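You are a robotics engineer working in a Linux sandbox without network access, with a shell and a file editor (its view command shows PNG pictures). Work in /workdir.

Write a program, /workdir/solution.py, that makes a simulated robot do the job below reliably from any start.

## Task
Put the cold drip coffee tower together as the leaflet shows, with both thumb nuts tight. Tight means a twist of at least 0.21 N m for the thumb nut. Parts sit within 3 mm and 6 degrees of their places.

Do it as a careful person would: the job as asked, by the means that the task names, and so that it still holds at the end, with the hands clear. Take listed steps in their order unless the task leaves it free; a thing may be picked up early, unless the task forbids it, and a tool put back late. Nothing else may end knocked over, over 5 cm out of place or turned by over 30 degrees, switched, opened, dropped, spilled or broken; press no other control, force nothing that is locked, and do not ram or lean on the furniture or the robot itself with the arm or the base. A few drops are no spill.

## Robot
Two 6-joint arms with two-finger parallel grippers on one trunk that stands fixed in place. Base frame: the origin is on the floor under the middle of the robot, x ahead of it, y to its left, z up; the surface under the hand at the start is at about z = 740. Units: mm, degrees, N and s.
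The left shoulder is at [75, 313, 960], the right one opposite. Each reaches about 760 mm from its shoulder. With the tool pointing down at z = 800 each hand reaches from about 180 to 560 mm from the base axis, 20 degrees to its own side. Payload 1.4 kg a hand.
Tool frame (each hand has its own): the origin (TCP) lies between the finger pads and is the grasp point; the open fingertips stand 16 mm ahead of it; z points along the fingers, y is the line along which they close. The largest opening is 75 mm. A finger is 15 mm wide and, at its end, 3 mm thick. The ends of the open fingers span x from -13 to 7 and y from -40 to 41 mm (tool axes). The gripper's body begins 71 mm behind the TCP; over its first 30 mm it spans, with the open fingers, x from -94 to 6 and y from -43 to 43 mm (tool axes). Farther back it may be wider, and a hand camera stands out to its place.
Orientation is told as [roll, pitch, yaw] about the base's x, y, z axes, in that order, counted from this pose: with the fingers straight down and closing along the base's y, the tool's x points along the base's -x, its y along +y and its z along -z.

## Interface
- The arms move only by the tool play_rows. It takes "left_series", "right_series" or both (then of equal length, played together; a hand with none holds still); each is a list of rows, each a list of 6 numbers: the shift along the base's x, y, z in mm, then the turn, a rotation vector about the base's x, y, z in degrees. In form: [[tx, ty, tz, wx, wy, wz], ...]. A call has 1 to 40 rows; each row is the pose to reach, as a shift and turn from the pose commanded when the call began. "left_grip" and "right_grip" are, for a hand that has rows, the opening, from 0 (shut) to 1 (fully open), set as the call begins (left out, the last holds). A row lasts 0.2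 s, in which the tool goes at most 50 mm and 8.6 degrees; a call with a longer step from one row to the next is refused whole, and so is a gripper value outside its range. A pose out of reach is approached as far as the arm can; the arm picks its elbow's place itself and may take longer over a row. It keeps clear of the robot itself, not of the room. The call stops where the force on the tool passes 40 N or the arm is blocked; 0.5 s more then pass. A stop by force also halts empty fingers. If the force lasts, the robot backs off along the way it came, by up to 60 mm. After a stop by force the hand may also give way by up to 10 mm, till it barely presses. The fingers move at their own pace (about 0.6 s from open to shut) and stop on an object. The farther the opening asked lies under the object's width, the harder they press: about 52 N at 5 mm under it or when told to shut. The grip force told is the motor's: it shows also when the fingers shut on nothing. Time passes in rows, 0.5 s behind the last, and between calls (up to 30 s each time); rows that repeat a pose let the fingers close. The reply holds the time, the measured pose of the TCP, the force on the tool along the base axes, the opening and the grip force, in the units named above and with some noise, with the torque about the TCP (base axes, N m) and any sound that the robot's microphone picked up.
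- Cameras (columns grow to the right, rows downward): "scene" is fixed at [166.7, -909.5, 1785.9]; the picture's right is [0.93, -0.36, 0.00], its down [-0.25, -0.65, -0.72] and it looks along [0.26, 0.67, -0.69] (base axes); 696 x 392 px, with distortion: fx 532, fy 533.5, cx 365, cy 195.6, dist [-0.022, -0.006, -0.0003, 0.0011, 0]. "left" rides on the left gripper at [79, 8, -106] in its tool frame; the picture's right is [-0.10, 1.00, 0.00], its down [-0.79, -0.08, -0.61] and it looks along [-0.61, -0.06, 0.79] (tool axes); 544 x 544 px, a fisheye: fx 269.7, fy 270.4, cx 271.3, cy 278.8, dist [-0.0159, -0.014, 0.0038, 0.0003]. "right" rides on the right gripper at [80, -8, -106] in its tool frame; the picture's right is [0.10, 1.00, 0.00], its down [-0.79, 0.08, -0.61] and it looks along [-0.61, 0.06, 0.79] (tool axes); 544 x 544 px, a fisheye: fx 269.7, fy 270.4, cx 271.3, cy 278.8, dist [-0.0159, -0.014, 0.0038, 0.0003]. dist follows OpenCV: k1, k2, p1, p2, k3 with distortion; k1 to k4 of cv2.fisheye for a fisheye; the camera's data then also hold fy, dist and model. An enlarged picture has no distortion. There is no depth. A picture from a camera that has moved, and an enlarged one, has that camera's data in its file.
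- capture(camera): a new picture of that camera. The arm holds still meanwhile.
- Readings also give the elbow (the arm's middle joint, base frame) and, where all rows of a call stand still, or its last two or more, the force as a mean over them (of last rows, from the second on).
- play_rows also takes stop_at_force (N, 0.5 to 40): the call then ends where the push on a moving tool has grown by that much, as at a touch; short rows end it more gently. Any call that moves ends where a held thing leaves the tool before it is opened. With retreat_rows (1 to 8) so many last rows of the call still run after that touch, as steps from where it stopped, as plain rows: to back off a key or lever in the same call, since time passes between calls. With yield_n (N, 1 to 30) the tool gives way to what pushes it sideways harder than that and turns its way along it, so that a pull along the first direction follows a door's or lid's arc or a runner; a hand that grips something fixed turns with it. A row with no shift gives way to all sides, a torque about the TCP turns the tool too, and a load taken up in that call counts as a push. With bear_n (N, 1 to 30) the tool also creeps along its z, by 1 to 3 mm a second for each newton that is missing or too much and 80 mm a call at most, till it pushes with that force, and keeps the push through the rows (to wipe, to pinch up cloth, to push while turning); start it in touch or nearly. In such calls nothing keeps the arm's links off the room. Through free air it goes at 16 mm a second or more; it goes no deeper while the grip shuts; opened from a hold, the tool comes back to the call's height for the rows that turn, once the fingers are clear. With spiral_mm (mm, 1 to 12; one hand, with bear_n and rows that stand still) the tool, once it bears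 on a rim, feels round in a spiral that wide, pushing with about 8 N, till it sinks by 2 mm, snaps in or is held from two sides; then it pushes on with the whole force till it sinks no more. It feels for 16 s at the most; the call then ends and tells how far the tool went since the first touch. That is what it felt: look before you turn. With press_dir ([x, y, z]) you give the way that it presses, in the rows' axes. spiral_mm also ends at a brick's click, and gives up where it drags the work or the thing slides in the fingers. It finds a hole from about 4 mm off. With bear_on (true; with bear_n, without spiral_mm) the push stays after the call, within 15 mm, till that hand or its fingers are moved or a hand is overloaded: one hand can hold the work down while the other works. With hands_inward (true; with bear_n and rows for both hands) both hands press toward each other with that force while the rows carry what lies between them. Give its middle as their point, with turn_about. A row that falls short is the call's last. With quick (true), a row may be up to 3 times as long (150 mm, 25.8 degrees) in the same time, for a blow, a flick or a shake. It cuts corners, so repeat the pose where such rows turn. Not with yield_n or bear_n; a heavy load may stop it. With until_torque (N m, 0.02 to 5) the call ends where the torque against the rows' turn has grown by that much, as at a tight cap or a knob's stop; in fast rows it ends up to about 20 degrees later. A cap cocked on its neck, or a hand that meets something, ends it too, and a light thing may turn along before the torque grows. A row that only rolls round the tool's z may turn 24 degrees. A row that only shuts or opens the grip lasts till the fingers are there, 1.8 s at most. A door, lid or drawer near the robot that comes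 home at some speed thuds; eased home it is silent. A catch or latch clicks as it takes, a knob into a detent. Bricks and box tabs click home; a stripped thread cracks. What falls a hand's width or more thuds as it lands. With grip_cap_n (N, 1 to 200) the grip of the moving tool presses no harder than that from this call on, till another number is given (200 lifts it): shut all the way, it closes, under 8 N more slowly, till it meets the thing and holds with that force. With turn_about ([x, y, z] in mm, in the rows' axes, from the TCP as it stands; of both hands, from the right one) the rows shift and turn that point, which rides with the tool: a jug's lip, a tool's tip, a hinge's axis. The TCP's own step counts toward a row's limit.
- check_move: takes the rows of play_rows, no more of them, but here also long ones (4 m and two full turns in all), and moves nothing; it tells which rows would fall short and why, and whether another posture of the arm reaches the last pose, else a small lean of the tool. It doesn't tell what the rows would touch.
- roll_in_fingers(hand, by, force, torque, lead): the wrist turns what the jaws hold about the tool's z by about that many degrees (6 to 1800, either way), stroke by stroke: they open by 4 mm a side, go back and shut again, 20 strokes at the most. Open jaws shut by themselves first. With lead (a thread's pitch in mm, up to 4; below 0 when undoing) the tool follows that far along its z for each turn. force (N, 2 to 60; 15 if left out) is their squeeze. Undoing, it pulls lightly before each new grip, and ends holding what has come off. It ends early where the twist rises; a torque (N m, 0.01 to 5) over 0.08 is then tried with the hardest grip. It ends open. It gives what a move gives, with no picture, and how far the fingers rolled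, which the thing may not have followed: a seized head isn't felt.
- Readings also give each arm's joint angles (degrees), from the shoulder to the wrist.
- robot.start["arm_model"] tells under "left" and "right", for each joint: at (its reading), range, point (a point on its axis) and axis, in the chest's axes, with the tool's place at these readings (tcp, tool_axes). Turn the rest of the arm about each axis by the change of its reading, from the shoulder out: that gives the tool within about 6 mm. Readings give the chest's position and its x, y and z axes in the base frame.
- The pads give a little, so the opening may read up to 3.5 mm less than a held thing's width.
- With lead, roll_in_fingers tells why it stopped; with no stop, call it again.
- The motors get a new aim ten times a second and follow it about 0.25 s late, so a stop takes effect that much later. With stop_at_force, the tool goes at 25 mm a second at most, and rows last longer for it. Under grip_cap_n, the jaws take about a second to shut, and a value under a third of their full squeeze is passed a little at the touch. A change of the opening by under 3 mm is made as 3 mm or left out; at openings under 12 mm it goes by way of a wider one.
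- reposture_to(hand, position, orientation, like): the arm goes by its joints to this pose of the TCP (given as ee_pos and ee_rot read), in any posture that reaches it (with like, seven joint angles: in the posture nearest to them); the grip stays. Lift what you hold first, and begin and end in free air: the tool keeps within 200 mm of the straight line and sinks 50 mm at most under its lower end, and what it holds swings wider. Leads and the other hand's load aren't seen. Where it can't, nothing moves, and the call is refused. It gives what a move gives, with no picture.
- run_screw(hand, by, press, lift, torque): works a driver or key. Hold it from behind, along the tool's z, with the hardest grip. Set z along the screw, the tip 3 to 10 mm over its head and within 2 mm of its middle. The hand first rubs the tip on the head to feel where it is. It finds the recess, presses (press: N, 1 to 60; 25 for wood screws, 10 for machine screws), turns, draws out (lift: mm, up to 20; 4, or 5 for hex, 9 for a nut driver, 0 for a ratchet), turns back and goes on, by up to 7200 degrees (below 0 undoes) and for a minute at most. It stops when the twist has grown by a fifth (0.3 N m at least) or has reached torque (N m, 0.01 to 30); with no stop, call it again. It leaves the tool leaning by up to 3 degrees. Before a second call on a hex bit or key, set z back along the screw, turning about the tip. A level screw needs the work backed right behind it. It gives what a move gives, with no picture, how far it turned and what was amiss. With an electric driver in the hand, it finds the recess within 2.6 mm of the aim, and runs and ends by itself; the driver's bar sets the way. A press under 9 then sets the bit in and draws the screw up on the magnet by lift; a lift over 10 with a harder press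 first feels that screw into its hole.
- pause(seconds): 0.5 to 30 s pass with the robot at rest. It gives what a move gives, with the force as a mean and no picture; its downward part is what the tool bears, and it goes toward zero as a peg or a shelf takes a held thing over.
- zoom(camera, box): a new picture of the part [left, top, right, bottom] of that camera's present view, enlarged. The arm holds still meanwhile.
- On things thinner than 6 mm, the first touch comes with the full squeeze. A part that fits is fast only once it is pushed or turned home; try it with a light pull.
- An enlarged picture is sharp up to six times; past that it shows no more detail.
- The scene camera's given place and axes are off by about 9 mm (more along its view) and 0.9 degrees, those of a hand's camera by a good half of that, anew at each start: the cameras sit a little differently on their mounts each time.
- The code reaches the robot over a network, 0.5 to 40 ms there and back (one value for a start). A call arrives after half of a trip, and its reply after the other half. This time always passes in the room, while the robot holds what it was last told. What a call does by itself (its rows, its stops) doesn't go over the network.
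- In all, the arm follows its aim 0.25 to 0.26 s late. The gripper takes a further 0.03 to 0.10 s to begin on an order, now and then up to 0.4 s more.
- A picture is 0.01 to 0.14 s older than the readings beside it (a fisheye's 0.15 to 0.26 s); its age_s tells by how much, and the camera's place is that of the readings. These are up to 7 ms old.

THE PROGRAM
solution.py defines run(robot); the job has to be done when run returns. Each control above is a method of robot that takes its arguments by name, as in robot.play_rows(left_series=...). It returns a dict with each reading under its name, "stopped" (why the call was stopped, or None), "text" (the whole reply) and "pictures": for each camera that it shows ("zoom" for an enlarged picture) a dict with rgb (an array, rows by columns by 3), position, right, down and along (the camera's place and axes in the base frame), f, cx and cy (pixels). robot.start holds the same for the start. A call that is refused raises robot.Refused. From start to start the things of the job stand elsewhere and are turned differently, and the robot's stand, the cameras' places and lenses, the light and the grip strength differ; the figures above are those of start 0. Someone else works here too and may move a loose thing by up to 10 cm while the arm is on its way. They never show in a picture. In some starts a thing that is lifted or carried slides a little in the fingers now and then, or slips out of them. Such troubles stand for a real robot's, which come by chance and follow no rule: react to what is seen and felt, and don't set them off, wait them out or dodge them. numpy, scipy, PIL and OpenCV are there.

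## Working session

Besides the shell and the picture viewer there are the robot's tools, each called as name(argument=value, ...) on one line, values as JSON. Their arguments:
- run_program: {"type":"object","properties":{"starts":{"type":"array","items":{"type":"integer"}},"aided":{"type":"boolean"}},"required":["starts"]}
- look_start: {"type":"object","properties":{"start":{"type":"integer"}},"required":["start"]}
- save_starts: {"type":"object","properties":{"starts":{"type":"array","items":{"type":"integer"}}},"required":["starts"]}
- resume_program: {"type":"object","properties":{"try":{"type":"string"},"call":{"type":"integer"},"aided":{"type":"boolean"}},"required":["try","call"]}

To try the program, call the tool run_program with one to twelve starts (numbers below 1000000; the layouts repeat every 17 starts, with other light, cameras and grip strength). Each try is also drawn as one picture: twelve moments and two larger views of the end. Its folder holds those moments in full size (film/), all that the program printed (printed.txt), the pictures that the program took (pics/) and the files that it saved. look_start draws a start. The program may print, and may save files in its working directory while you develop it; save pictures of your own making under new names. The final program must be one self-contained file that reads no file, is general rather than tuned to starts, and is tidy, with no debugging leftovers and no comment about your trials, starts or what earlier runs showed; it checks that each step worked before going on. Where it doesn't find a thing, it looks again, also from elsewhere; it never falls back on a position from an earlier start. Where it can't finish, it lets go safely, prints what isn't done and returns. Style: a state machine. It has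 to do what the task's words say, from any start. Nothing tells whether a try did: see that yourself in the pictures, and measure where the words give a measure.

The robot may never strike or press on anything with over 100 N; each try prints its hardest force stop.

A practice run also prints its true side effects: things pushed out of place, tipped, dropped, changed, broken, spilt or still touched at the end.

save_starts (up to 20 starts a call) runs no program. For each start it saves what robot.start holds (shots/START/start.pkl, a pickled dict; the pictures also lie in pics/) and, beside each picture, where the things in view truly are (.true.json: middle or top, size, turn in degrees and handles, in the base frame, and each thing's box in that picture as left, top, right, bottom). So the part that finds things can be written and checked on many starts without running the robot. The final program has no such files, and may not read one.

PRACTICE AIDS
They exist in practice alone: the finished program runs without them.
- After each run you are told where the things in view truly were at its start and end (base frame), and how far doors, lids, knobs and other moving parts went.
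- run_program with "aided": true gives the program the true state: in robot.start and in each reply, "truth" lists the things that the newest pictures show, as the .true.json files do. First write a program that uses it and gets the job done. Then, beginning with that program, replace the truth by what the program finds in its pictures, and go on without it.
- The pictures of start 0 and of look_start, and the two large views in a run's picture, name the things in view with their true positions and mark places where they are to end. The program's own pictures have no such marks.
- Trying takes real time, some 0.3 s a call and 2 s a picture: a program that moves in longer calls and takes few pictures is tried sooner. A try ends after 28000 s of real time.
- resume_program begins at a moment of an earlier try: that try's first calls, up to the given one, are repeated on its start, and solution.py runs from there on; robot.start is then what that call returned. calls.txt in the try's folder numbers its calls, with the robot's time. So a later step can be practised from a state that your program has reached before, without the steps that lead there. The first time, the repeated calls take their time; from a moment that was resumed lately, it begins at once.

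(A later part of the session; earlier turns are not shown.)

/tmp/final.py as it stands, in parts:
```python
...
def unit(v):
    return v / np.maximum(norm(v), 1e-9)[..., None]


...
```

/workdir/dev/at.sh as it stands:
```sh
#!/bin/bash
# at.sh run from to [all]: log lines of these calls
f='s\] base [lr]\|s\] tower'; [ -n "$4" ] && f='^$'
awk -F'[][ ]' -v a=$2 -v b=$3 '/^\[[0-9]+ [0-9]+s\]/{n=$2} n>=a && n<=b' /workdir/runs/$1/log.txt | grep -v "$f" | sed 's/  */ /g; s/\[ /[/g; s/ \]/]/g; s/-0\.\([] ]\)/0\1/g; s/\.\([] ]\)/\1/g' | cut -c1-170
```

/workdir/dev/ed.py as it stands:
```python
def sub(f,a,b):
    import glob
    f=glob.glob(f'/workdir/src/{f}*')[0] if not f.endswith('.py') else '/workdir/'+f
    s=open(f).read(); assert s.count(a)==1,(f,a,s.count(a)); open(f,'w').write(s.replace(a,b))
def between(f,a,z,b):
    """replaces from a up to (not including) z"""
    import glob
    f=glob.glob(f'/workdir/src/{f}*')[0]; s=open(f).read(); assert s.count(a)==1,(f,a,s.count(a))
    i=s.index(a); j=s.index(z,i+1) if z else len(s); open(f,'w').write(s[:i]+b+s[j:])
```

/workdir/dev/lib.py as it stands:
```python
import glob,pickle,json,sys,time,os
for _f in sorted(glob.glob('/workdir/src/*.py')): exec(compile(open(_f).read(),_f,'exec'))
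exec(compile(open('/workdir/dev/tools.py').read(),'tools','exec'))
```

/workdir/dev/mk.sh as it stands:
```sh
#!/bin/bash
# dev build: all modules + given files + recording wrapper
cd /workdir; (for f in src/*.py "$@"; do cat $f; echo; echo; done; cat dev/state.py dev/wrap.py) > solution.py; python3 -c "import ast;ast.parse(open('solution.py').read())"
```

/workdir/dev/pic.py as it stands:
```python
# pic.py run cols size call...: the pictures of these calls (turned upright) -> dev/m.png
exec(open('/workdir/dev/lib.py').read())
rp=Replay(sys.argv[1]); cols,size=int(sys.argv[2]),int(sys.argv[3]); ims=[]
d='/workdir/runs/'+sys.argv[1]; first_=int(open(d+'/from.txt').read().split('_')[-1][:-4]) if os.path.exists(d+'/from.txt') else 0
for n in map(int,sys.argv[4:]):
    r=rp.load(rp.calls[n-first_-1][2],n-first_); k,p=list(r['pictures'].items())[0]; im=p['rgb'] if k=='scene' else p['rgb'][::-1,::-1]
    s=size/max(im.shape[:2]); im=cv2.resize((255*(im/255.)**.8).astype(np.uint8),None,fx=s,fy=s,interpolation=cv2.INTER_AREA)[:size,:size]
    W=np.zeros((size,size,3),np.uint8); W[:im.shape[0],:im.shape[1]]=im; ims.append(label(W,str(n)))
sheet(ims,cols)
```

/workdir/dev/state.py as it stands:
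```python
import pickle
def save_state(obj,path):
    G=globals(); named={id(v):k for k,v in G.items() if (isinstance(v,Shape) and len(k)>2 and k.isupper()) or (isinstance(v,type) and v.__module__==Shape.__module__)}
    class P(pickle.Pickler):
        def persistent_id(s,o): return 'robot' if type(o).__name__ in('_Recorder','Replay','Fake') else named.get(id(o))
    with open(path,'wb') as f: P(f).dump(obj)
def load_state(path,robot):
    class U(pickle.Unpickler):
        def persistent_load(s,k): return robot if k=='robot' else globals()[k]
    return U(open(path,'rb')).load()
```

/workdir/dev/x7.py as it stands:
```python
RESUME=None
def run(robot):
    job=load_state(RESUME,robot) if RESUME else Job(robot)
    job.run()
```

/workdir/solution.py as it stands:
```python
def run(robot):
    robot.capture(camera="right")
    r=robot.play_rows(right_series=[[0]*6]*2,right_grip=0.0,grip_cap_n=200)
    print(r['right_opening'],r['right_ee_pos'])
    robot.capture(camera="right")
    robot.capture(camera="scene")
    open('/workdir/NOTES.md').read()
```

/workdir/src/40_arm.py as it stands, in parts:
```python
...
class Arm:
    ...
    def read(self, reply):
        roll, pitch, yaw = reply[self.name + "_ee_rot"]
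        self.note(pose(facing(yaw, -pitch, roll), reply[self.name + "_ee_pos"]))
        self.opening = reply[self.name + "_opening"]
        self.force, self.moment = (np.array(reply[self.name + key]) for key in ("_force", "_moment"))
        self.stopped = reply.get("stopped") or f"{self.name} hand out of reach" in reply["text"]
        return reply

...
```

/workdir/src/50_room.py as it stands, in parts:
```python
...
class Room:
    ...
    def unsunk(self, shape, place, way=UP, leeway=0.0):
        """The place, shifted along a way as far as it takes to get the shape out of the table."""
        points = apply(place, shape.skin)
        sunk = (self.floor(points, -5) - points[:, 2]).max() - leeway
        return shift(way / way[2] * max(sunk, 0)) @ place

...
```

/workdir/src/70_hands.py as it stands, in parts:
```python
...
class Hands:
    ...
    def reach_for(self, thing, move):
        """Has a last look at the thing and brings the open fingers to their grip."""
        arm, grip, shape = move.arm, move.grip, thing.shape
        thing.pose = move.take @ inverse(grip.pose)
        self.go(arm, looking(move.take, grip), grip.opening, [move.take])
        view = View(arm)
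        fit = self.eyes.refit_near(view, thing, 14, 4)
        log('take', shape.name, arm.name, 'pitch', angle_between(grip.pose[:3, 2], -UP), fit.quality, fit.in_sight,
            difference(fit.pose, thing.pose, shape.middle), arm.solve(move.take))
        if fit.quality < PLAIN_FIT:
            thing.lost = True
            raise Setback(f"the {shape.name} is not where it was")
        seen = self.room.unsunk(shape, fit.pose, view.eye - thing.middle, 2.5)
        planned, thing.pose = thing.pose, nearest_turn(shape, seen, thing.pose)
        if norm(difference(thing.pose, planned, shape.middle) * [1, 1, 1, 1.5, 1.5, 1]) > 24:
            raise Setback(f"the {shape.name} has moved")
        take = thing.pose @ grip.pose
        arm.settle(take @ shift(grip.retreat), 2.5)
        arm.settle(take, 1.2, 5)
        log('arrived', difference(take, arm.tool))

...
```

View /workdir/dev/m.png

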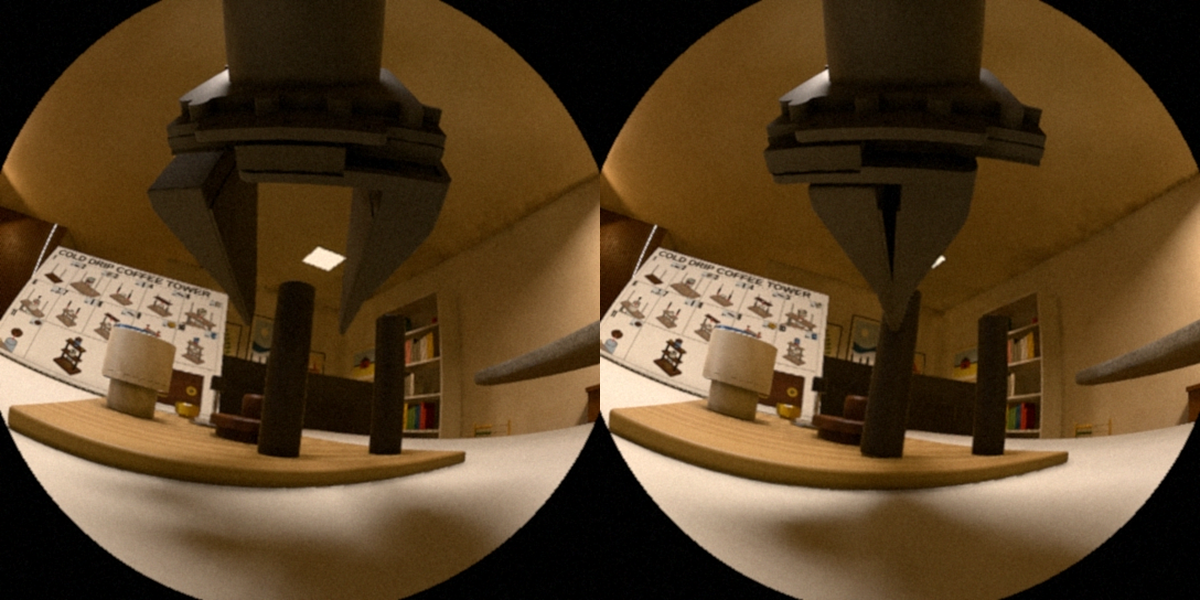

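```bash
cd /workdir && python3 - <<'E'
exec(open('/workdir/dev/ed.py').read())
sub('70','self.room.unsunk(shape, fit.pose, view.eye - thing.middle, 2.5)','self.room.unsunk(shape, fit.pose, unit(view.eye - thing.middle) + UP, 2.5)')
E
dev/mk.sh dev/x7.py; dev/at.sh 037_start10 95 350 | grep -v "CHOOSE\|fingers\|found\|FIND_B\|search base\|SLIDE"; echo; dev/at.sh 037_start10 925 1101 | grep -v "CHOOSE"
```

```text
[95 29s] -- TAKE
[95 29s] move thumb nut 16.71 [376.1 -45.2 749.4] 2.4 to [478 207 740] 0.0 True
[99 64s] take thumb nut left pitch 25.0 0.72 1.0 [-2.7 -1.1 -1.2 2.2 0.9 -9.1] [-50 42.3 99.8 11.2 -9.4 -26.6]
[102 68s] arrived [-0.7 0.1 -0.4 0.3 0 0.1]
[103 70s] gripped 26.1 [0.5 -0.4 -0.1 0.1 0.1 0.1]
[104 72s] -- SET_DOWN
[108 75s] held [0.75] [0.64] [2.1 -0.8 -1.9 -0.6 -2.9] [0 0 0] 26.1
[112 80s] set down [-0.3 0.3 -4.3] [0.4 -0.3 -0.7 -0.1 0.1 0]
[115 84s] pull left -1 2.38 [478.4 -245.6 12.6] [326.2 -178.3 -23.1]
[121 88s] near 0.61 0.73 [1.6 -0.3 0.9 -0.7 -0.3 0.4]
[124 94s] gripped 7.8 [0.8 -1.8 0.5 -0.5 0.1 -0.7]
[125 101s] pulled [14.1 4.4 -2.9 0.4 0.2 3.9] [1.7 0.1 0.1]
[126 103s] pulled [12.3 4.9 -3 0.6 -0.5 5.7] [4.7 3.2 1.4] 7.8
[128 106s] expected [340.5 -173.4] -23.12
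[151 127s] pull left 1 2.16 [347.9 -156.4 -5.1] [252.1 -147.2 -2.2]
[157 132s] near 0.66 0.69 [0.9 2 -0.3 -0.9 0 -0.2]
[160 137s] gripped 7.8 [0.6 -1.3 1.2 -0.5 -0.2 -0.1]
[161 140s] pulled [29.3 10.1 5.9 -0.7 -1.6 5.9] [5.5 0.1 -0.5]
[162 142s] pulled [1.1 1.4 5.2 -0.8 -1.5 6.1] [6 -0.1 -0.5] 7.8
[164 145s] expected [254.7 -143.5] -2.22
[187 167s] pull left 1 3.25 [259.6 -151.1 4.3] [298.1 -0.5 68.9]
[193 171s] near 0.65 0.73 [-2.3 1.6 2.1 -1.6 0.3 -0.1]
[196 177s] gripped 7.8 [0.3 1.6 -1.1 0.3 0.1 0]
[197 182s] stopped play_rows stopped in row 22 (left hand): the held thing left the tool; the commanded pose is now the measured one
[197 182s] SETBACK Setback('the left hand was stopped') 
[197 182s] -- RECOVER
[221 207s] pull left -1 3.28 [280 -47.8 60.3] [315.7 -78.5 96.7]
[226 213s] near 0.66 0.49 [0.4 0.7 0.4 -0.9 0.7 0.5]
[229 219s] gripped 7.8 [0.1 -0.6 -0.5 0.1 0 -0.2]
[230 223s] pulled [-16.5 -4 -7.3 0.5 1.8 -2.7] [-4.3 2.5 2.2]
[231 225s] pulled [0.8 0.3 -7.2 0.5 1.6 -2.5] [-2.4 -2.2 -0.7] 7.0
[233 228s] expected [316.8 -78.2] 96.66
[256 249s] pull left 1 3.26 [313 -72.4 93.3] [320.1 -5.2 86.9]
[262 253s] near 0.72 0.73 [-0.9 1 -1.3 -0.8 -0.1 0]
[265 259s] gripped 7.8 [0.4 -0.8 -0.4 0 -0.1 0.3]
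[266 263s] pulled [-10.7 -7.3 -0.9 -0.9 0.5 -2.7] [-2.2 -2.6 -0.5]
[267 264s] pulled [-5.6 -0.5 -0.1 -1.4 1.4 -3.6] [-3 -1.6 0.9] 7.8
[269 267s] expected [312.3 -5.6] 86.93
[292 289s] pull left -1 3.27 [296.6 -6.2 73.5] [319.3 5.2 93.7]
[297 294s] near 0.68 0.5 [0.1 0.8 0.3 -0.7 -0.2 0.6]
[300 299s] gripped 7.8 [-0.5 1.1 -1.1 0.1 0.2 0.6]
[301 303s] pulled [-8.8 -7 -1.8 -0.3 0.3 -3.3] [-1.3 -2.6 -2.3]
[302 304s] pulled [-2 -3.1 -1.7 -0.2 0.4 -3.4] [-1.8 -2.2 -1.8] 7.8
[304 307s] expected [316.8 1.3] 93.71
[327 328s] -- TAKE
[327 328s] move carafe 5.35 [503.7 -367.7 779.3] 13.91 to [319.9 -0.7 762] 0.0 False
[331 331s] take carafe right pitch 20.0 0.66 1.0 [-1.6 -1.7 1.5 -1 3.1 13.5] [-4.1 38.5 99.3 20.8 10.6 -6.3]
[334 335s] arrived [-0.7 0.7 -0.2 0.1 0 0.1]
[335 337s] gripped 54.2 [1 0.2 0.8 0.1 -0.1 0.2]
[336 339s] -- LINE_UP

[934 733s] held [0.9, 0.91] [0.74, 0.51] [-0.2 -0.2 0.1 0 0] [-0.3 -0.3 0.1] [0.1 -0.4 -0.2] 18.7
[934 733s] line up [-0.3 0.2 0.1 -0.2 0.4 0]
[934 733s] -- INSERT
[935 734s] down 3 [0.6 0.4 4.2] [0.5 -0.5 -1.1 0 0.2 -0.1] [1.1 0.1 -0.4] 18.7
[936 735s] down 0 [-0.1 0.4 1.6] [0.8 -0.7 -1.7 0.3 0.2 -0.1] [-0.3 0.4 0.6] 18.7
[937 737s] down -4 [1.4 0.2 -1.8] [1.1 -2.4 -2.1 0.4 0.1 -0.2] [-1.2 -1.5 -1.2] 18.7
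[938 738s] down -9 [-1 -0.3 -6.5] [0.6 -1.5 -2.4 0.5 0 0] [-0.6 0.1 0.7] 18.7
[940 740s] down -14 [0.6 0.7 -13] [0.6 -0.7 -0.9 0.2 -0.1 0] [-0.5 -0.2 -0.8] 19.5
[941 742s] down -19 [0.6 0.6 -17.3] [0.5 -1 -1.6 0.4 -0.2 0] [1.1 -0.7 0.9] 19.5
[942 743s] down -26 [0.6 0.5 -24.9] [0.4 -1.1 -1 0.5 -0.2 0] [1.2 0.8 -0.4] 19.5
[943 746s] down -66.0 [0.1 -0.3 -63.6] [-0.3 -0.6 -2.3 0.5 0 0.1] [0 0 -0.1] 19.5
[944 748s] down -111 [0.2 0.2 -106.7] [0.2 -0.8 -4.4 0.5 -0.1 0] [-2 -2.4 4.5] 19.5
[946 750s] seated [0.1 0.1 -0.7] [0.3 -0.4 -3 0 0 -0.1] [-2 -2.2 3.1]
[948 753s] -- CHECK
[958 753s] over [0.76, 0.77] [0.99, 0.93] [-0.5 -1.5 11.8 -1.6 1.5] [0.2 0.6 1.6 -0.7 0.1]
[958 753s] check sleeve 0.77 [2.7 -1 6.5] 0.09
[958 753s] SETBACK Setback('the sleeve is not seated') 
[958 753s] -- RECOVER
[959 755s] -- TAKE
[959 755s] move sleeve 5.0 [323 -68.3 909.5] 0.09 to [322 -71 860] 0.0 False
[963 758s] take sleeve right pitch 56.0 0.8 0.93 [-1.4 -4.9 -6.5 0.6 -0.3 0.1] [34.3 -14.6 143.7 -1.7 -15.2 -8.3]
[968 765s] arrived [-0.8 -0.6 -0.5 -0.2 0.3 0]
[969 766s] gripped 17.9 [-0.4 0.3 -0.1 -0.1 0.1 0.1]
[969 766s] -- INSERT
[970 767s] down -111 [-0.2 0.5 -106.1] [0.9 0.8 -5 -0.6 0.4 0.2] [-2.3 -3.8 3.8] 17.9
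[972 770s] seated [1 -2.4 0.1] [0.2 0.2 -3.4 -0.1 0.1 0.4] [0.3 -2.6 4]
[974 774s] -- CHECK
[986 776s] over [0.79, 0.75] [0.93, 0.94] [0 -0.6 -0.3 0.2 0] [-0.7 1.2 0.9 -1 -0.4]
[986 776s] check sleeve 0.79 [-0.3 -0.3 -0.2] 0.26
[986 776s] -- TAKE
[986 776s] move sleeve 6.1 [439.1 -579.4 793.8] 0.39 to [321.8 71.9 860] 0.0 False
[990 781s] take sleeve right pitch 56.0 0.77 0.91 [-1.5 -6.5 -2.4 3.1 5.3 1.1] [-36.1 29 127.1 -29.6 1.9 3.5]
[994 786s] arrived [-0.9 0.3 0.1 0.2 0 -0.1]
[995 788s] gripped 18.7 [-1 0.6 -0.9 0.3 0.2 -0.1]
[996 789s] -- LINE_UP
[1011 801s] held [0.85, 0.87] [0.73, 0.52] [1.3 2.7 -1.3 5.3 -4] [-0.3 -0.4 -0.1] [0.2 -0.4 -0.2] 18.7
[1011 801s] line up [-2.2 1.3 -15.6 -5.4 4 0]
[1022 804s] held [0.83, 0.91] [0.73, 0.52] [0 0 -0.1 -0.3 0.1] [-0.2 -0.3 0.1] [0.2 -0.2 -0.2] 18.7
[1022 804s] line up [0.4 0.2 0 0.3 -0.1 0]
[1022 804s] -- INSERT
[1023 806s] down 3 [0.2 -0.1 0.8] [-0.2 -0.3 2.4 0.3 -0.2 0] [0.4 1.7 0.5] 18.7
[1024 807s] down 0 [0.5 -0.4 -1.8] [-0.8 -0.7 2 0.5 -0.3 0.1] [1.5 0.7 0.4] 18.7
[1025 808s] down -4 [0.8 -0.6 -2.2] [-0.6 -0.6 -1.6 -0.2 0.2 0] [1 0.1 2.3] 18.7
[1026 809s] down -9 [-0.3 -0.2 -9.2] [-0.8 -0.1 0.2 -0.2 0.2 0] [-0.7 -1.6 -0.7] 18.7
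[1028 812s] down -14 [-0.5 0 -12.6] [-0.1 0.6 -1.4 0.2 0.1 0.1] [0.3 -0.1 0.2] 19.1
[1029 813s] down -19 [0.9 -0.1 -20] [0.2 -1 1 0.1 -0.1 -0.1] [1 -0.2 -0.5] 19.5
[1030 814s] down -26 [0.6 0.1 -26.7] [0.1 -0.5 0.8 0.1 0 0.1] [0 0.5 0.6] 19.5
[1031 816s] down -66.0 [0.1 -0.1 -66.7] [-0.2 0.1 0.7 0 0 0.1] [0.5 0.1 1] 19.5
[1032 819s] down -111 [1.2 -0.5 -106.6] [-0.1 -0.6 -4.3 -0.5 0.2 0] [-0.2 -1.1 3] 19.1
[1034 821s] seated [0.6 -0.3 -0.6] [0.2 -0.1 -3 0 0 0] [-0.1 -1.5 1.9]
[1036 824s] -- CHECK
[1045 824s] over [0.8, 0.82] [0.92, 0.9] [-0.6 -0.7 0.4 -0.7 0.6] [0.6 0.2 -0.2 0.7 0.5]
[1045 824s] check sleeve 0.82 [0.4 -0.3 0.3] 0.14
[1045 824s] -- TAKE
[1045 824s] move shelf 9.7 [658.2 98.1 754.9] 4.64 to [323.1 0.7 946] 0.0 False
[1049 830s] take shelf left pitch 42.0 0.86 1.0 [1.9 0.3 -2.2 0.1 0 -3.4] [-17.1 67.9 53.7 17.7 10.3 4.1]
[1053 835s] arrived [-0.1 0 0.6 0 0 0.3]
[1054 841s] gripped 32.0 [6.7 0 8.2 0.3 -1.9 0.2]
[1055 844s] -- LINE_UP
[1074 860s] held [0.66, 0.76] [1.0, 1.0] [-10.1 -5.2 -13.5 -5 21] [6 4 6.9] [-1.2 -0.4 -2.9] 32.0
[1074 860s] line up [9.3 5.1 -3.7 4.7 -20.8 -1.3]
[1093 881s] held [0.66, 0.72] [1.0, 1.0] [-14.1 4.1 -0.2 -2.6 22.9] [12.9 -6 -3.3] [-2.2 -6.5 3.1] 32.0
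[1093 881s] line up [14.6 -4.4 1.3 2.4 -22.9 4.8]
[1093 881s] SETBACK Setback('the shelf has turned too far in the fingers') 
[1093 881s] -- RECOVER
[1094 884s] -- GIVE_UP
[1096 887s] -- FINISH
```

View /workdir/runs/037_start10/film.png

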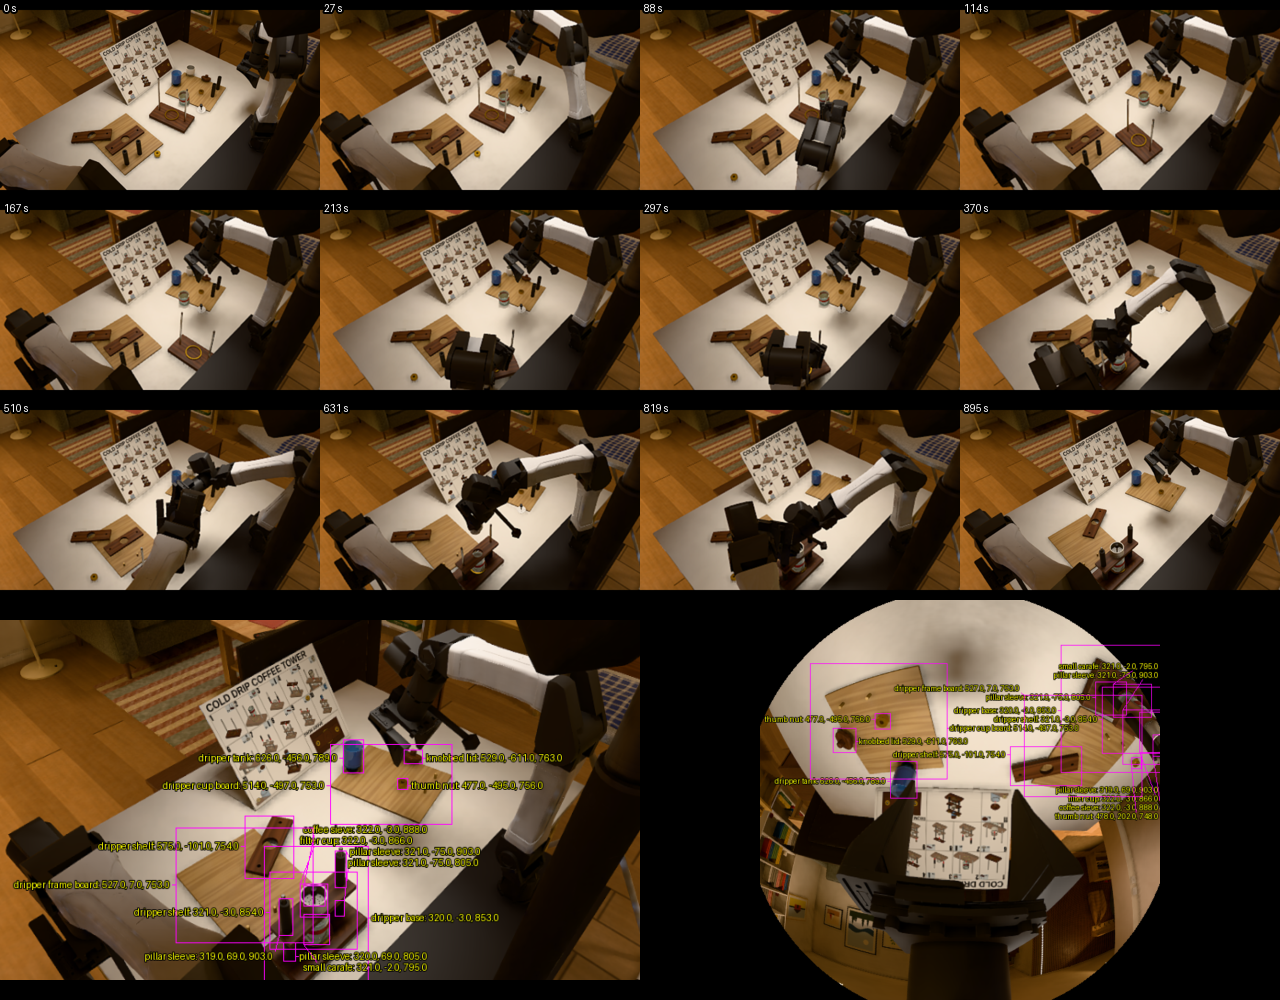

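```bash
cd /workdir && export OMP_NUM_THREADS=1 OPENBLAS_NUM_THREADS=1 && grep -A4 "take shelf" runs/03[4-7]*/log.txt | grep "take shelf\|gripped" | sed 's/  */ /g; s/\[ /[/g; s/ \]/]/g; s/runs.//; s/.log.txt//' | awk '/take/{t=$1" "$7} /gripped/{n=split($0,a,"["); print t," ->",$4,a[n]}' | sort -k2 -n; dev/at.sh 037_start8 2045 2156 | grep -v CHOOSE;  dev/at.sh 037_start2 519 600; grep "found filter" runs/03[67]*/log.txt | cut -c6-100
```

```text
034_start6:[100 12.0  -> 27.7 -0.1 -0.2 1.1 0. -0.2 -0.]
034_start6:[115 12.0  -> 27.3 0.1 0.4 -1. 0.1 -0.2 -0.1]
034_start6:[128 12.0  -> 26.0 0.2 -0.4 0.5 -0.1 -0.1 0.]
034_start7:[101 12.0  -> 26.3 -0.3 -1.3 -0.1 -0. 0.1 -0.3]
034_start7:[116 12.0  -> 26.6 1.8 -0.1 0.4 -0.1 -0.5 0.]
034_start7:[129 12.0  -> 25.8 -0.4 -0.6 0.2 -0.2 0.3 -0.1]
034_start7:[395 12.0  -> 27.2 0.8 1. -0.4 0.4 -0.3 0.4]
034_start7:[408 12.0  -> 27.2 1. 0.2 -0.8 0. -0.2 0.]
034_start7:[422 12.0  -> 28.8 0.5 0.8 0. 0.2 0.2 -0.]
034_start9:[102 12.0  -> 26.3 -1.1 -1.8 -0.6 0.1 0.1 0.]
034_start9:[115 12.0  -> 26.9 0.3 0.2 0.4 -0.3 -0. -0.]
034_start9:[133 12.0  -> 26.0 -0.3 0.1 -0.9 -0. -0.2 0.3]
034_start9:[385 12.0  -> 28.6 1.2 0.3 1. -0.1 -0.2 -0.2]
036_start3:[522 12.0  -> 25.9 -0.5 -0.3 0. -0.1 0.1 -0.1]
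034_start6:[142 22.0  -> 27.1 0.1 -1. -0.3 -0. 0.3 -0.1]
034_start6:[156 22.0  -> 25.5 0.3 0.4 0.5 0.1 0. 0.]
034_start6:[171 22.0  -> 28.2 -0.3 -0.3 -0.4 -0.1 -0. 0.1]
034_start6:[414 22.0  -> 27.1 -0.1 2.3 -0.7 0.1 0.1 0.2]
034_start6:[427 22.0  -> 29.9 -0. -0.5 0.5 -0.2 0.2 -0.1]
034_start6:[461 22.0  -> 28.8 2.5 0.8 1.4 0.2 -0.4 -0.3]
034_start7:[143 22.0  -> 29.1 1.6 -0.5 0.5 0.3 -0.2 0.1]
034_start7:[156 22.0  -> 27.4 0.9 0.3 -0.6 0. -0.2 0.]
034_start7:[170 22.0  -> 27.4 -0.1 -0.6 -0.7 0.2 0. -0.]
034_start7:[436 22.0  -> 74.5 10. 3.2 9.2 0.8 -2.2 0.3]
034_start7:[469 22.0  -> 27.4 0.1 0.7 -1. 0.3 -0.2 0.1]
034_start7:[482 22.0  -> 29.4 0.1 -0.3 -0.1 -0.2 0.1 -0.1]
034_start9:[148 22.0  -> 27.7 -0. -0.2 0.2 -0. 0.2 -0.1]
034_start9:[164 22.0  -> 28.0 1.4 -0.3 0.6 -0.1 -0.3 -0.]
034_start9:[179 22.0  -> 29.1 0.7 -0.6 -0.4 0.1 -0.1 0.2]
034_start9:[399 22.0  -> 30.0 0.1 -1.2 0.9 0.4 0. -0.1]
034_start9:[414 22.0  -> 28.3 2.4 -0.7 1.6 -0.2 -0.7 0.]
034_start9:[428 22.0  -> 27.4 0.9 -0.1 0.7 -0.1 -0. 0.3]
036_start1:[419 22.0  -> 27.0 0.4 0.7 1.1 0.1 -0.2 0.]
036_start1:[821 22.0  -> 25.2 -0.6 -0.1 -0.8 -0. 0.3 -0.1]
036_start6:[432 22.0  -> 25.5 -0.6 0.4 -0.5 0.1 -0. -0.3]
037_start0:[434 22.0  -> 25.0 0.6 0. 0.2 0. -0.2 -0.]
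037_start13:[422 22.0  -> 25.7 0.3 0.7 -0.3 -0. -0.1 0.3]
037_start13:[803 22.0  -> 27.1 0.7 -0.7 0.4 0. 0.2 -0.1]
037_start2:[100 22.0  -> 26.2 0.7 -0.1 0.8 -0. -0.2 0.2]
037_start2:[445 22.0  -> 25.9 0.5 0.1 0.1 0.1 0. 0.3]
037_start4:[453 22.0  -> 25.5 -0.9 1.3 -0.9 0.1 0.2 -0.3]
037_start5:[465 22.0  -> 27.6 1.1 1.1 -0.3 -0. -0.2 -0.1]
037_start8:[682 22.0  -> 25.8 0.8 0.3 -0.7 0.2 -0. -0.2]
034_start6:[186 32.0  -> 26.4 1.4 -0.9 1.3 -0.1 -0.3 0.]
034_start6:[200 32.0  -> 28.6 0.9 -0.9 0.7 -0.3 -0.4 -0.2]
034_start6:[235 32.0  -> 27.1 -0.3 0.7 0.3 0.4 -0.1 0.]
034_start6:[474 32.0  -> 31.9 5.3 -1. 6.5 -0.6 -1.3 0.6]
034_start6:[509 32.0  -> 26.6 0.4 -0.7 0.1 0.1 -0.2 -0.]
034_start6:[526 32.0  -> 27.1 -2.9 -0.6 0.7 -0.2 0.7 0.1]
034_start7:[185 32.0  -> 27.7 0.4 -0.4 -0.8 -0. 0.2 0.2]
034_start7:[225 32.0  -> 29.1 1.5 0.1 0.2 0. -0.3 -0.4]
034_start7:[497 32.0  -> 31.9 5.7 1.4 5.2 0.2 -1.5 -0.2]
034_start7:[532 32.0  -> 29.4 0.3 0.4 -0.1 0.2 -0. 0.1]
034_start7:[545 32.0  -> 29.4 0.1 -0.1 0.9 -0.2 -0. 0.2]
034_start9:[193 32.0  -> 26.6 1.1 -0.2 -0.2 -0. -0.3 -0.2]
034_start9:[207 32.0  -> 28.6 0.4 0.6 0.4 -0.2 0.1 0.1]
034_start9:[241 32.0  -> 25.8 0.4 0.6 0.3 -0. 0. -0.2]
034_start9:[443 32.0  -> 29.1 0.7 2.1 1.3 0.7 -0.3 0.2]
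034_start9:[485 32.0  -> 26.3 1.3 -0.3 -0.4 -0. 0.1 0.1]
035_start7:[101 32.0  -> 28.6 1.8 1.6 1.7 -0. -0.4 -0.3]
035_start7:[148 32.0  -> 29.1 0.8 -0.5 0.4 -0.3 -0. -0.]
035_start9:[100 32.0  -> 75.0 8.6 -0.5 8.5 0.1 -2. -0.1]
035_start9:[133 32.0  -> 27.4 -0. 1.1 0.7 -0. 0.1 -0.3]
036_start3:[941 32.0  -> 26.0 1. -0.2 0.7 -0.1 -0.4 0.3]
037_start0:[871 32.0  -> 25.2 1.4 0.3 0.4 -0. -0.4 0.2]
037_start10:[634 32.0  -> 25.7 0.2 0. -0.2 0.1 0.1 -0.2]
037_start4:[827 32.0  -> 25.5 -0.2 0.9 0.3 -0.3 -0.1 0.2]
037_start8:[1297 32.0  -> 24.5 0.2 0.1 0.3 0. -0. -0.1]
037_start5:[891 38.0  -> 23.9 -1.5 -0.3 0.2 0. 0.3 -0.]
034_start6:[250 42.0  -> 75.0 11.5 0.9 11.6 0. -2.7 -0.2]
034_start6:[284 42.0  -> 29.5 3.2 -0.1 3.4 -0. -1. -0.1]
034_start6:[299 42.0  -> 30.1 0.6 -0. 3.8 0. -0.3 -0.1]
034_start6:[542 42.0  -> 75.0 3.2 0.5 2.7 0.3 -0.8 -0.3]
034_start6:[576 42.0  -> 29.5 2.7 0.3 3.6 0.1 -0.6 0.2]
034_start6:[589 42.0  -> 29.5 2.4 1.2 3.3 0.2 -0.5 -0.3]
034_start7:[248 42.0  -> 33.9 2.8 2. 7.8 0.6 -0.7 -0.1]
034_start7:[282 42.0  -> 30.8 0.9 -1.8 3.6 -0.9 -0. 0.2]
034_start7:[587 42.0  -> 29.4 1.6 -0.3 2. -0.2 -0.4 -0.1]
034_start7:[600 42.0  -> 29.7 2. -1.8 0.7 -0.3 -0.2 -0.2]
034_start9:[256 42.0  -> 74.8 5.6 0.8 8.5 0.4 -1.7 -0.]
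034_start9:[499 42.0  -> 30.2 1.6 1. 3.5 0.3 -0.6 -0.]
034_start9:[513 42.0  -> 30.8 3.2 0.5 2.9 0.4 -0.6 0.1]
034_start9:[547 42.0  -> 29.4 1.7 0.6 1.5 0.3 -0.2 0.3]
035_start7:[172 42.0  -> 29.4 2. 0.4 2.3 -0.5 -0.5 0.1]
035_start7:[195 42.0  -> 29.4 1.2 0. 3.3 0.1 -0.6 -0.1]
035_start7:[218 42.0  -> 29.7 0.8 -0.2 3.9 -0.1 -0.2 -0.1]
035_start7:[341 42.0  -> 30.8 3.5 -1.5 4.8 -0.7 -0.7 -0.2]
035_start7:[375 42.0  -> 29.4 1.5 0.6 -0.1 0.2 -0.4 0.]
035_start7:[396 42.0  -> 29.7 2.2 -0.4 2.5 -0.2 -0.6 -0.1]
036_start6:[814 42.0  -> 23.5 0.6 0.3 1.6 -0.1 -0.2 0.1]
037_start10:[1049 42.0  -> 32.0 6.7 -0. 8.2 0.3 -1.9 0.2]
037_start0:[806 46.0  -> 22.9 -0.3 -0.2 -0.4 0. 0. -0.3]
034_start6:[313 52.0  -> 74.6 4.3 0.1 11.7 0.1 -2.3 -0.2]
034_start6:[347 52.0  -> 31.9 4.6 -1.1 7.5 -1.1 -1.1 -0.5]
034_start6:[381 52.0  -> 74.8 4.9 1. 10.1 -0.5 -1.4 -0.3]
034_start6:[603 52.0  -> 74.8 5.2 -3.1 9.2 -1.4 -1.7 -0.8]
034_start7:[314 52.0  -> 75.0 3.9 -1.6 8.4 -1. -1. -0.3]
034_start7:[347 52.0  -> 32.5 3.8 -2.1 6. -1. -1.4 -0.2]
034_start7:[380 52.0  -> 28.6 0.1 -1.2 2.6 -0.5 -0. -0.]
034_start7:[614 52.0  -> 28.6 2. 0.1 2.9 0. -0.7 -0.1]
034_start7:[628 52.0  -> 33.0 3.3 -1.2 5.4 -0.7 -1.3 -0.3]
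034_start7:[662 52.0  -> 28.6 1.8 -0.1 0.9 -0.2 -0. -0.]
034_start9:[303 52.0  -> 75.0 2.2 -2.3 6.4 -1. -0.9 -0.4]
034_start9:[337 52.0  -> 28.6 0.4 0.2 0.3 -0.1 -0. -0.1]
034_start9:[351 52.0  -> 75.0 2.9 -3.7 11.5 -1.8 -0.8 0.1]
035_start7:[242 52.0  -> 74.8 6.8 -0.2 10.9 -0.4 -2.1 -0.2]
035_start7:[275 52.0  -> 75.0 8.1 0.5 11.3 -0.3 -2. -0.2]
035_start7:[307 52.0  -> 75.0 5.7 -0.9 10.7 -0.5 -2. -0.3]
035_start7:[418 52.0  -> 74.8 6.7 -1.6 11.6 -0.5 -2.1 -0.3]
035_start7:[451 52.0  -> 75.0 7.6 0.1 10.1 -0.2 -2.3 -0.3]
035_start7:[484 52.0  -> 74.8 5.2 -2.2 11.7 -1.2 -1.7 -0.2]
[2048 1977s] held [0.61, 0.56] [0.88, 0.9] [-0.3 -0.3 0.6 -0.5 0.4] [5.4 6.5 -1.2] [0.6 -1.1 -0.8] 16.6
[2050 1977s] support 0.81 0.69 [1.5 0.4 0 0.1 0 0.4]
[2050 1977s] line up [-0.4 -0.3 -0.6 0.3 -0.7 0]
[2050 1977s] -- INSERT
[2051 1980s] down 3 [1.5 -0.6 3] [-1.3 -0.8 -0.1 0.1 0.2 0.1] [1.4 0.8 0.8] 16.6
[2052 1981s] down 0 [1.7 0.1 2.9] [-2.3 -1.7 -3 -0.3 0.8 0.3] [0.4 0.7 1] 16.6
[2053 1983s] down -10 [8.3 0.5 2.7] [-4.3 -5.1 -13.4 -1.9 2.2 0.1] [0.4 0.5 4.4] 16.6
[2054 1985s] down 4.69 [0.6 0.1 3.9] [0 -0.4 0.7 -0.1 0.7 0] [-0.6 -1.4 -1.6] 16.6
[2055 1993s] stirred [5 -0.3 3.4] [-3 -2.7 -6.8 -1 1.5 0.2]
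[2056 1994s] down -10 [8.1 -0.1 2.8] [-4.5 -4.3 -14.2 -2 2.4 0.1] [0.7 0.1 2.5] 16.6
[2057 1996s] down 4.79 [1.1 -0.7 5] [-1.1 -0.1 -0.3 -0.1 0.7 0] [-2.1 -1.1 -1.9] 16.6
[2058 2005s] stirred [4.3 -1 3.5] [-3 -1.8 -6.9 -0.7 1.5 0.3]
[2059 2006s] down -10 [8.8 -1 2.4] [-5.4 -4.2 -13.9 -2 2.7 0.2] [0.2 0.7 3.3] 16.6
[2060 2008s] down 4.45 [0 -1.2 3.7] [-0.6 0.8 0.7 0 0.7 0] [-0.4 -1.3 -1.2] 16.6
[2061 2016s] stirred [5 -0.3 3.5] [-3.1 -2.7 -6.9 -1 1.6 0.4]
[2062 2018s] down -10 [8.6 -0.2 2.9] [-4.8 -4.7 -14.4 -2.1 2.5 0.1] [0.2 0.8 2.7] 16.6
[2064 2021s] seated [9 -1.2 7.7] [-1.2 -0.2 -3.2 -0.8 0.7 0] [-0.1 0.5 1.7]
[2066 2024s] -- CHECK
[2076 2024s] over [0.54, 0.54] [1.0, 0.94] [7.5 3.4 7.6 3.1 -2.5] [1.3 5 3 6 1]
[2076 2024s] check lid 0.54 [4.7 -3 5.9] 3.77
[2076 2024s] SETBACK Setback('the lid is not seated') 
[2076 2024s] -- RECOVER
[2077 2026s] -- TAKE
[2077 2026s] move lid 3.53 [325.2 -14.1 1031.9] 3.77 to [320.3 -14.6 1013] 0.0 False
[2081 2028s] take lid right pitch 50.0 0.64 1.0 [11.1 10.8 0.9 -3.3 3.4 -2.9] [49.8 -13.2 114.6 24 4.8 0.7]
[2083 2031s] arrived [0.8 -0.4 0.2 0.4 -0.3 0.1]
[2084 2033s] gripped 16.6 [0.9 0.9 0.8 0 -0.1 0]
[2085 2035s] -- LINE_UP
[2098 2036s] held [0.63, 0.56] [0.88, 0.92] [-0.3 1.1 0.1 0.6 -1.1] [-1.1 -1.3 0] [1.1 -1.1 0.7] 16.6
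[2100 2036s] support 0.78 0.81 [1.7 0.6 0.2 0.1 0.1 -0.1]
[2100 2036s] line up [1.7 -2.4 -15.9 -0.1 1 0]
[2116 2041s] held [0.61, 0.54] [0.88, 0.9] [0.2 0.3 -0.3 0.2 -0.2] [-1.2 -1.4 0.3] [0.2 -0.1 0] 16.6
[2118 2041s] support 0.81 0.69 [1.6 0.6 0.3 0.1 0 0.2]
[2118 2041s] line up [0.3 -1.7 -0.3 -0.5 0.2 0]
[2132 2044s] held [0.6, 0.57] [0.88, 0.9] [-0.3 -0.5 -0.2 -0.6 0.5] [-0.9 -1.1 0.5] [-0.4 0.4 -0.3] 16.6
[2134 2044s] support 0.81 0.69 [1.6 0.5 0.3 0.1 0 0.2]
[2134 2044s] line up [-0.2 0.3 -1.9 0.6 -0.6 0]
[2134 2044s] -- INSERT
[2135 2047s] down 3 [-0.1 -0.2 0.2] [-0.2 0.3 2.8 0 0 0] [2 0.2 0.4] 16.6
[2136 2048s] down 0 [0.1 0.4 -2.8] [0.2 -0.3 2.7 0 0.1 -0.3] [1.6 1.5 1.5] 16.6
[2137 2049s] down -10 [1 -0.3 -6.9] [-0.9 -0.2 -3.1 -0.4 0.4 -0.2] [-0.3 0.3 2.8] 16.6
[2139 2052s] seated [4.3 0.3 -1.6] [-0.1 0.4 -3.4 -0.2 0.1 0] [-0.4 0.2 2.8]
[2141 2055s] -- CHECK
[2151 2055s] over [0.7, 0.61] [0.69, 0.6] [1.2 -0.5 -0.7 0.1 -0.1] [1.9 0.8 -1.2 0.4 0.4]
[2151 2055s] check lid 0.7 [1.9 -1 -1.1] 0.07
[2151 2055s] -- FINISH
[519 445s] over [0.82, 0.82] [0.76, 0.62] [-1 0.5 0.9 -0.3 0] [1.8 1.1 -0.2 0.4 -0.4]
[519 445s] check shelf 0.82 [0.1 0.4 0.4] 0.12
[519 445s] -- CHOOSE
[519 445s] SETBACK Setback('no grip on the filter cup is free') 
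[519 445s] -- RECOVER
[520 448s] -- CHOOSE
[520 448s] -- SEARCH
[541 457s] found filter cup 0.68 [753.2 -224.7 767.7] 70.25 2.14
[541 457s] -- CHOOSE
[541 457s] SETBACK Setback('no grip on the filter cup is free') 
[541 457s] -- RECOVER
[542 464s] -- CHOOSE
[542 464s] -- SEARCH
[563 472s] found filter cup 0.67 [752.4 -224.3 767.8] 69.91 2.14
[563 472s] -- CHOOSE
[563 472s] -- GIVE_UP
[563 472s] -- FINISH
036_start1/log.txt:[95 29s] found filter cup 0.64 [ 671.1 -227.5  781.2] 0.51 30.13
036_start3/log.txt:[96 28s] found filter cup 0.62 [ 635.5 -402.3  783.3] 0.33 4.97
036_start6/log.txt:[96 32s] found filter cup 0.59 [ 661.8 -228.1  780.6] 0.24 73.78
037_start0/log.txt:[97 30s] found filter cup 0.62 [ 529.7 -181.5  780. ] 0.06 -88.47
037_start10/log.txt:[95 29s] found filter cup 0.62 [ 633.3 -572.   780.8] 0.17 -143.77
037_start13/log.txt:[96 27s] found filter cup 0.67 [ 600.5 -382.2  782.2] 0.64 -44.32
037_start2/log.txt:[96 27s] found filter cup 0.59 [ 755.9 -220.4  769.5] 68.45 1.97
037_start2/log.txt:[541 457s] found filter cup 0.68 [ 753.2 -224.7  767.7] 70.25 2.14
037_start2/log.txt:[563 472s] found filter cup 0.67 [ 752.4 -224.3  767.8] 69.91 2.14
037_start4/log.txt:[96 30s] found filter cup 0.63 [ 638.3 -224.9  780.6] 0.34 -6.1
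037_start5/log.txt:[96 27s] found filter cup 0.51 [ 649.  -450.   767.9] 69.49 -84.04
037_start8/log.txt:[119 72s] found filter cup 0.41 [ 734.9 -140.7  774.7] 143.81 177.03
037_start8/log.txt:[809 641s] found filter cup 0.36 [ 716.9 -302.2  780.1] 145.76 179.1
037_start8/log.txt:[831 656s] found filter cup 0.46 [ 720.2 -161.6  782.2] 138.51 -179.86
037_start8/log.txt:[857 683s] found filter cup 0.47 [ 715.1 -102.1  784.9] 143.93 179.38
037_start8/log.txt:[954 729s] found filter cup 0.55 [ 339.1 -331.4  767.8] 69.98 178.29
```

```bash
cd /workdir && sed -n 520,535p runs/037_start2/calls.txt | tr '\n' ';'; python3 dev/pic.py 037_start2 3 440 523 524 525; cat dev/tp.py | head -30
```

```text
520 447.7 s pause;521 448.5 s check_move;522 452.4 s play_rows;523 452.4 s capture;524 452.4 s zoom;525 452.4 s zoom;526 452.4 s zoom;527 452.4 s zoom;528 452.5 s check_move;529 454.2 s play_rows;530 454.2 s capture;531 454.2 s zoom;532 454.2 s zoom;533 454.2 s zoom;534 454.2 s zoom;535 454.2 s check_move;# tp.py: offline planner tests.  tower | layouts | far
exec(open('dev/lib.py').read())
def world(n,move=True):
    st=pickle.load(open(f'/workdir/shots/{n%17}/start.pkl','rb')); job=Job(Fake(st)); room=job.room; rng=np.random.default_rng(n)
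    for t in truth_of(n):
        if 'board' in t['name']: room.boards.append(true_pose(t)[1])
    for t in truth_of(n):
        if t['name'] in NAMES:
            SS,p=true_pose(t)
            if t.get('tilt',0)>2:
                p=shift(t['centre'])@spin(t['yaw'] if SS is SHELF else rng.uniform(0,360))@spin(t['tilt'],EY)@shift(0,0,-SS.height/2)
                sk=apply(p,SS.skin); p=raised(p,(room.floor(sk,0)-sk[:,2]).max())
            th=[x for x in room.loose(SS) if x.lost][0]; th.pose,th.lost=p,False
    if move: room.base.pose=shift(320,0,740)@spin(90)
    return job
def fit_on(job,th,goal):
    th.pose=goal.pose; th.lost=False; th.fitted=True; th.in_tower=inverse(job.room.base.pose)@th.pose; job.tower.append(th)
def show(m): return 'NONE' if m is None else f'{m.cost:.0f}'+('' if m.goal.then is None else f'>{angle_between(m.goal.pose[:3,2],UP):.0f}')
if __name__=='__main__' and sys.argv[1]=='tower':
    for a in range(0,181,45):
        for yaw in (50,90,130):
            job=world(1); c=circle(8)[a//45]*100; job.room.base.pose=shift(320+c[0],c[1],740)@spin(yaw); out=[]
            for t in job.room.things[1:]: t.lost=True
            for step in STEPS:
                th=job.room.loose(step.shape)[0]; g=job.goals()[0]; h=job.planner.holds(th,g)
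                best=min(h.items(),key=lambda kv:kv[1][0],default=None)
                out.append(step.shape.name[-5:]+(':--' if best is None else f':{best[1][0]:.0f}'))
                if step.shape is NUT:
                    s=job.turner.stroke(g.arms[0],g.pose[:3,3]); out[-1]+=f'({3*len(s)}@{angle_between(s[0,:3,2],-UP) if len(s) else 0:.0f})'
                fit_on(job,th,g)
```

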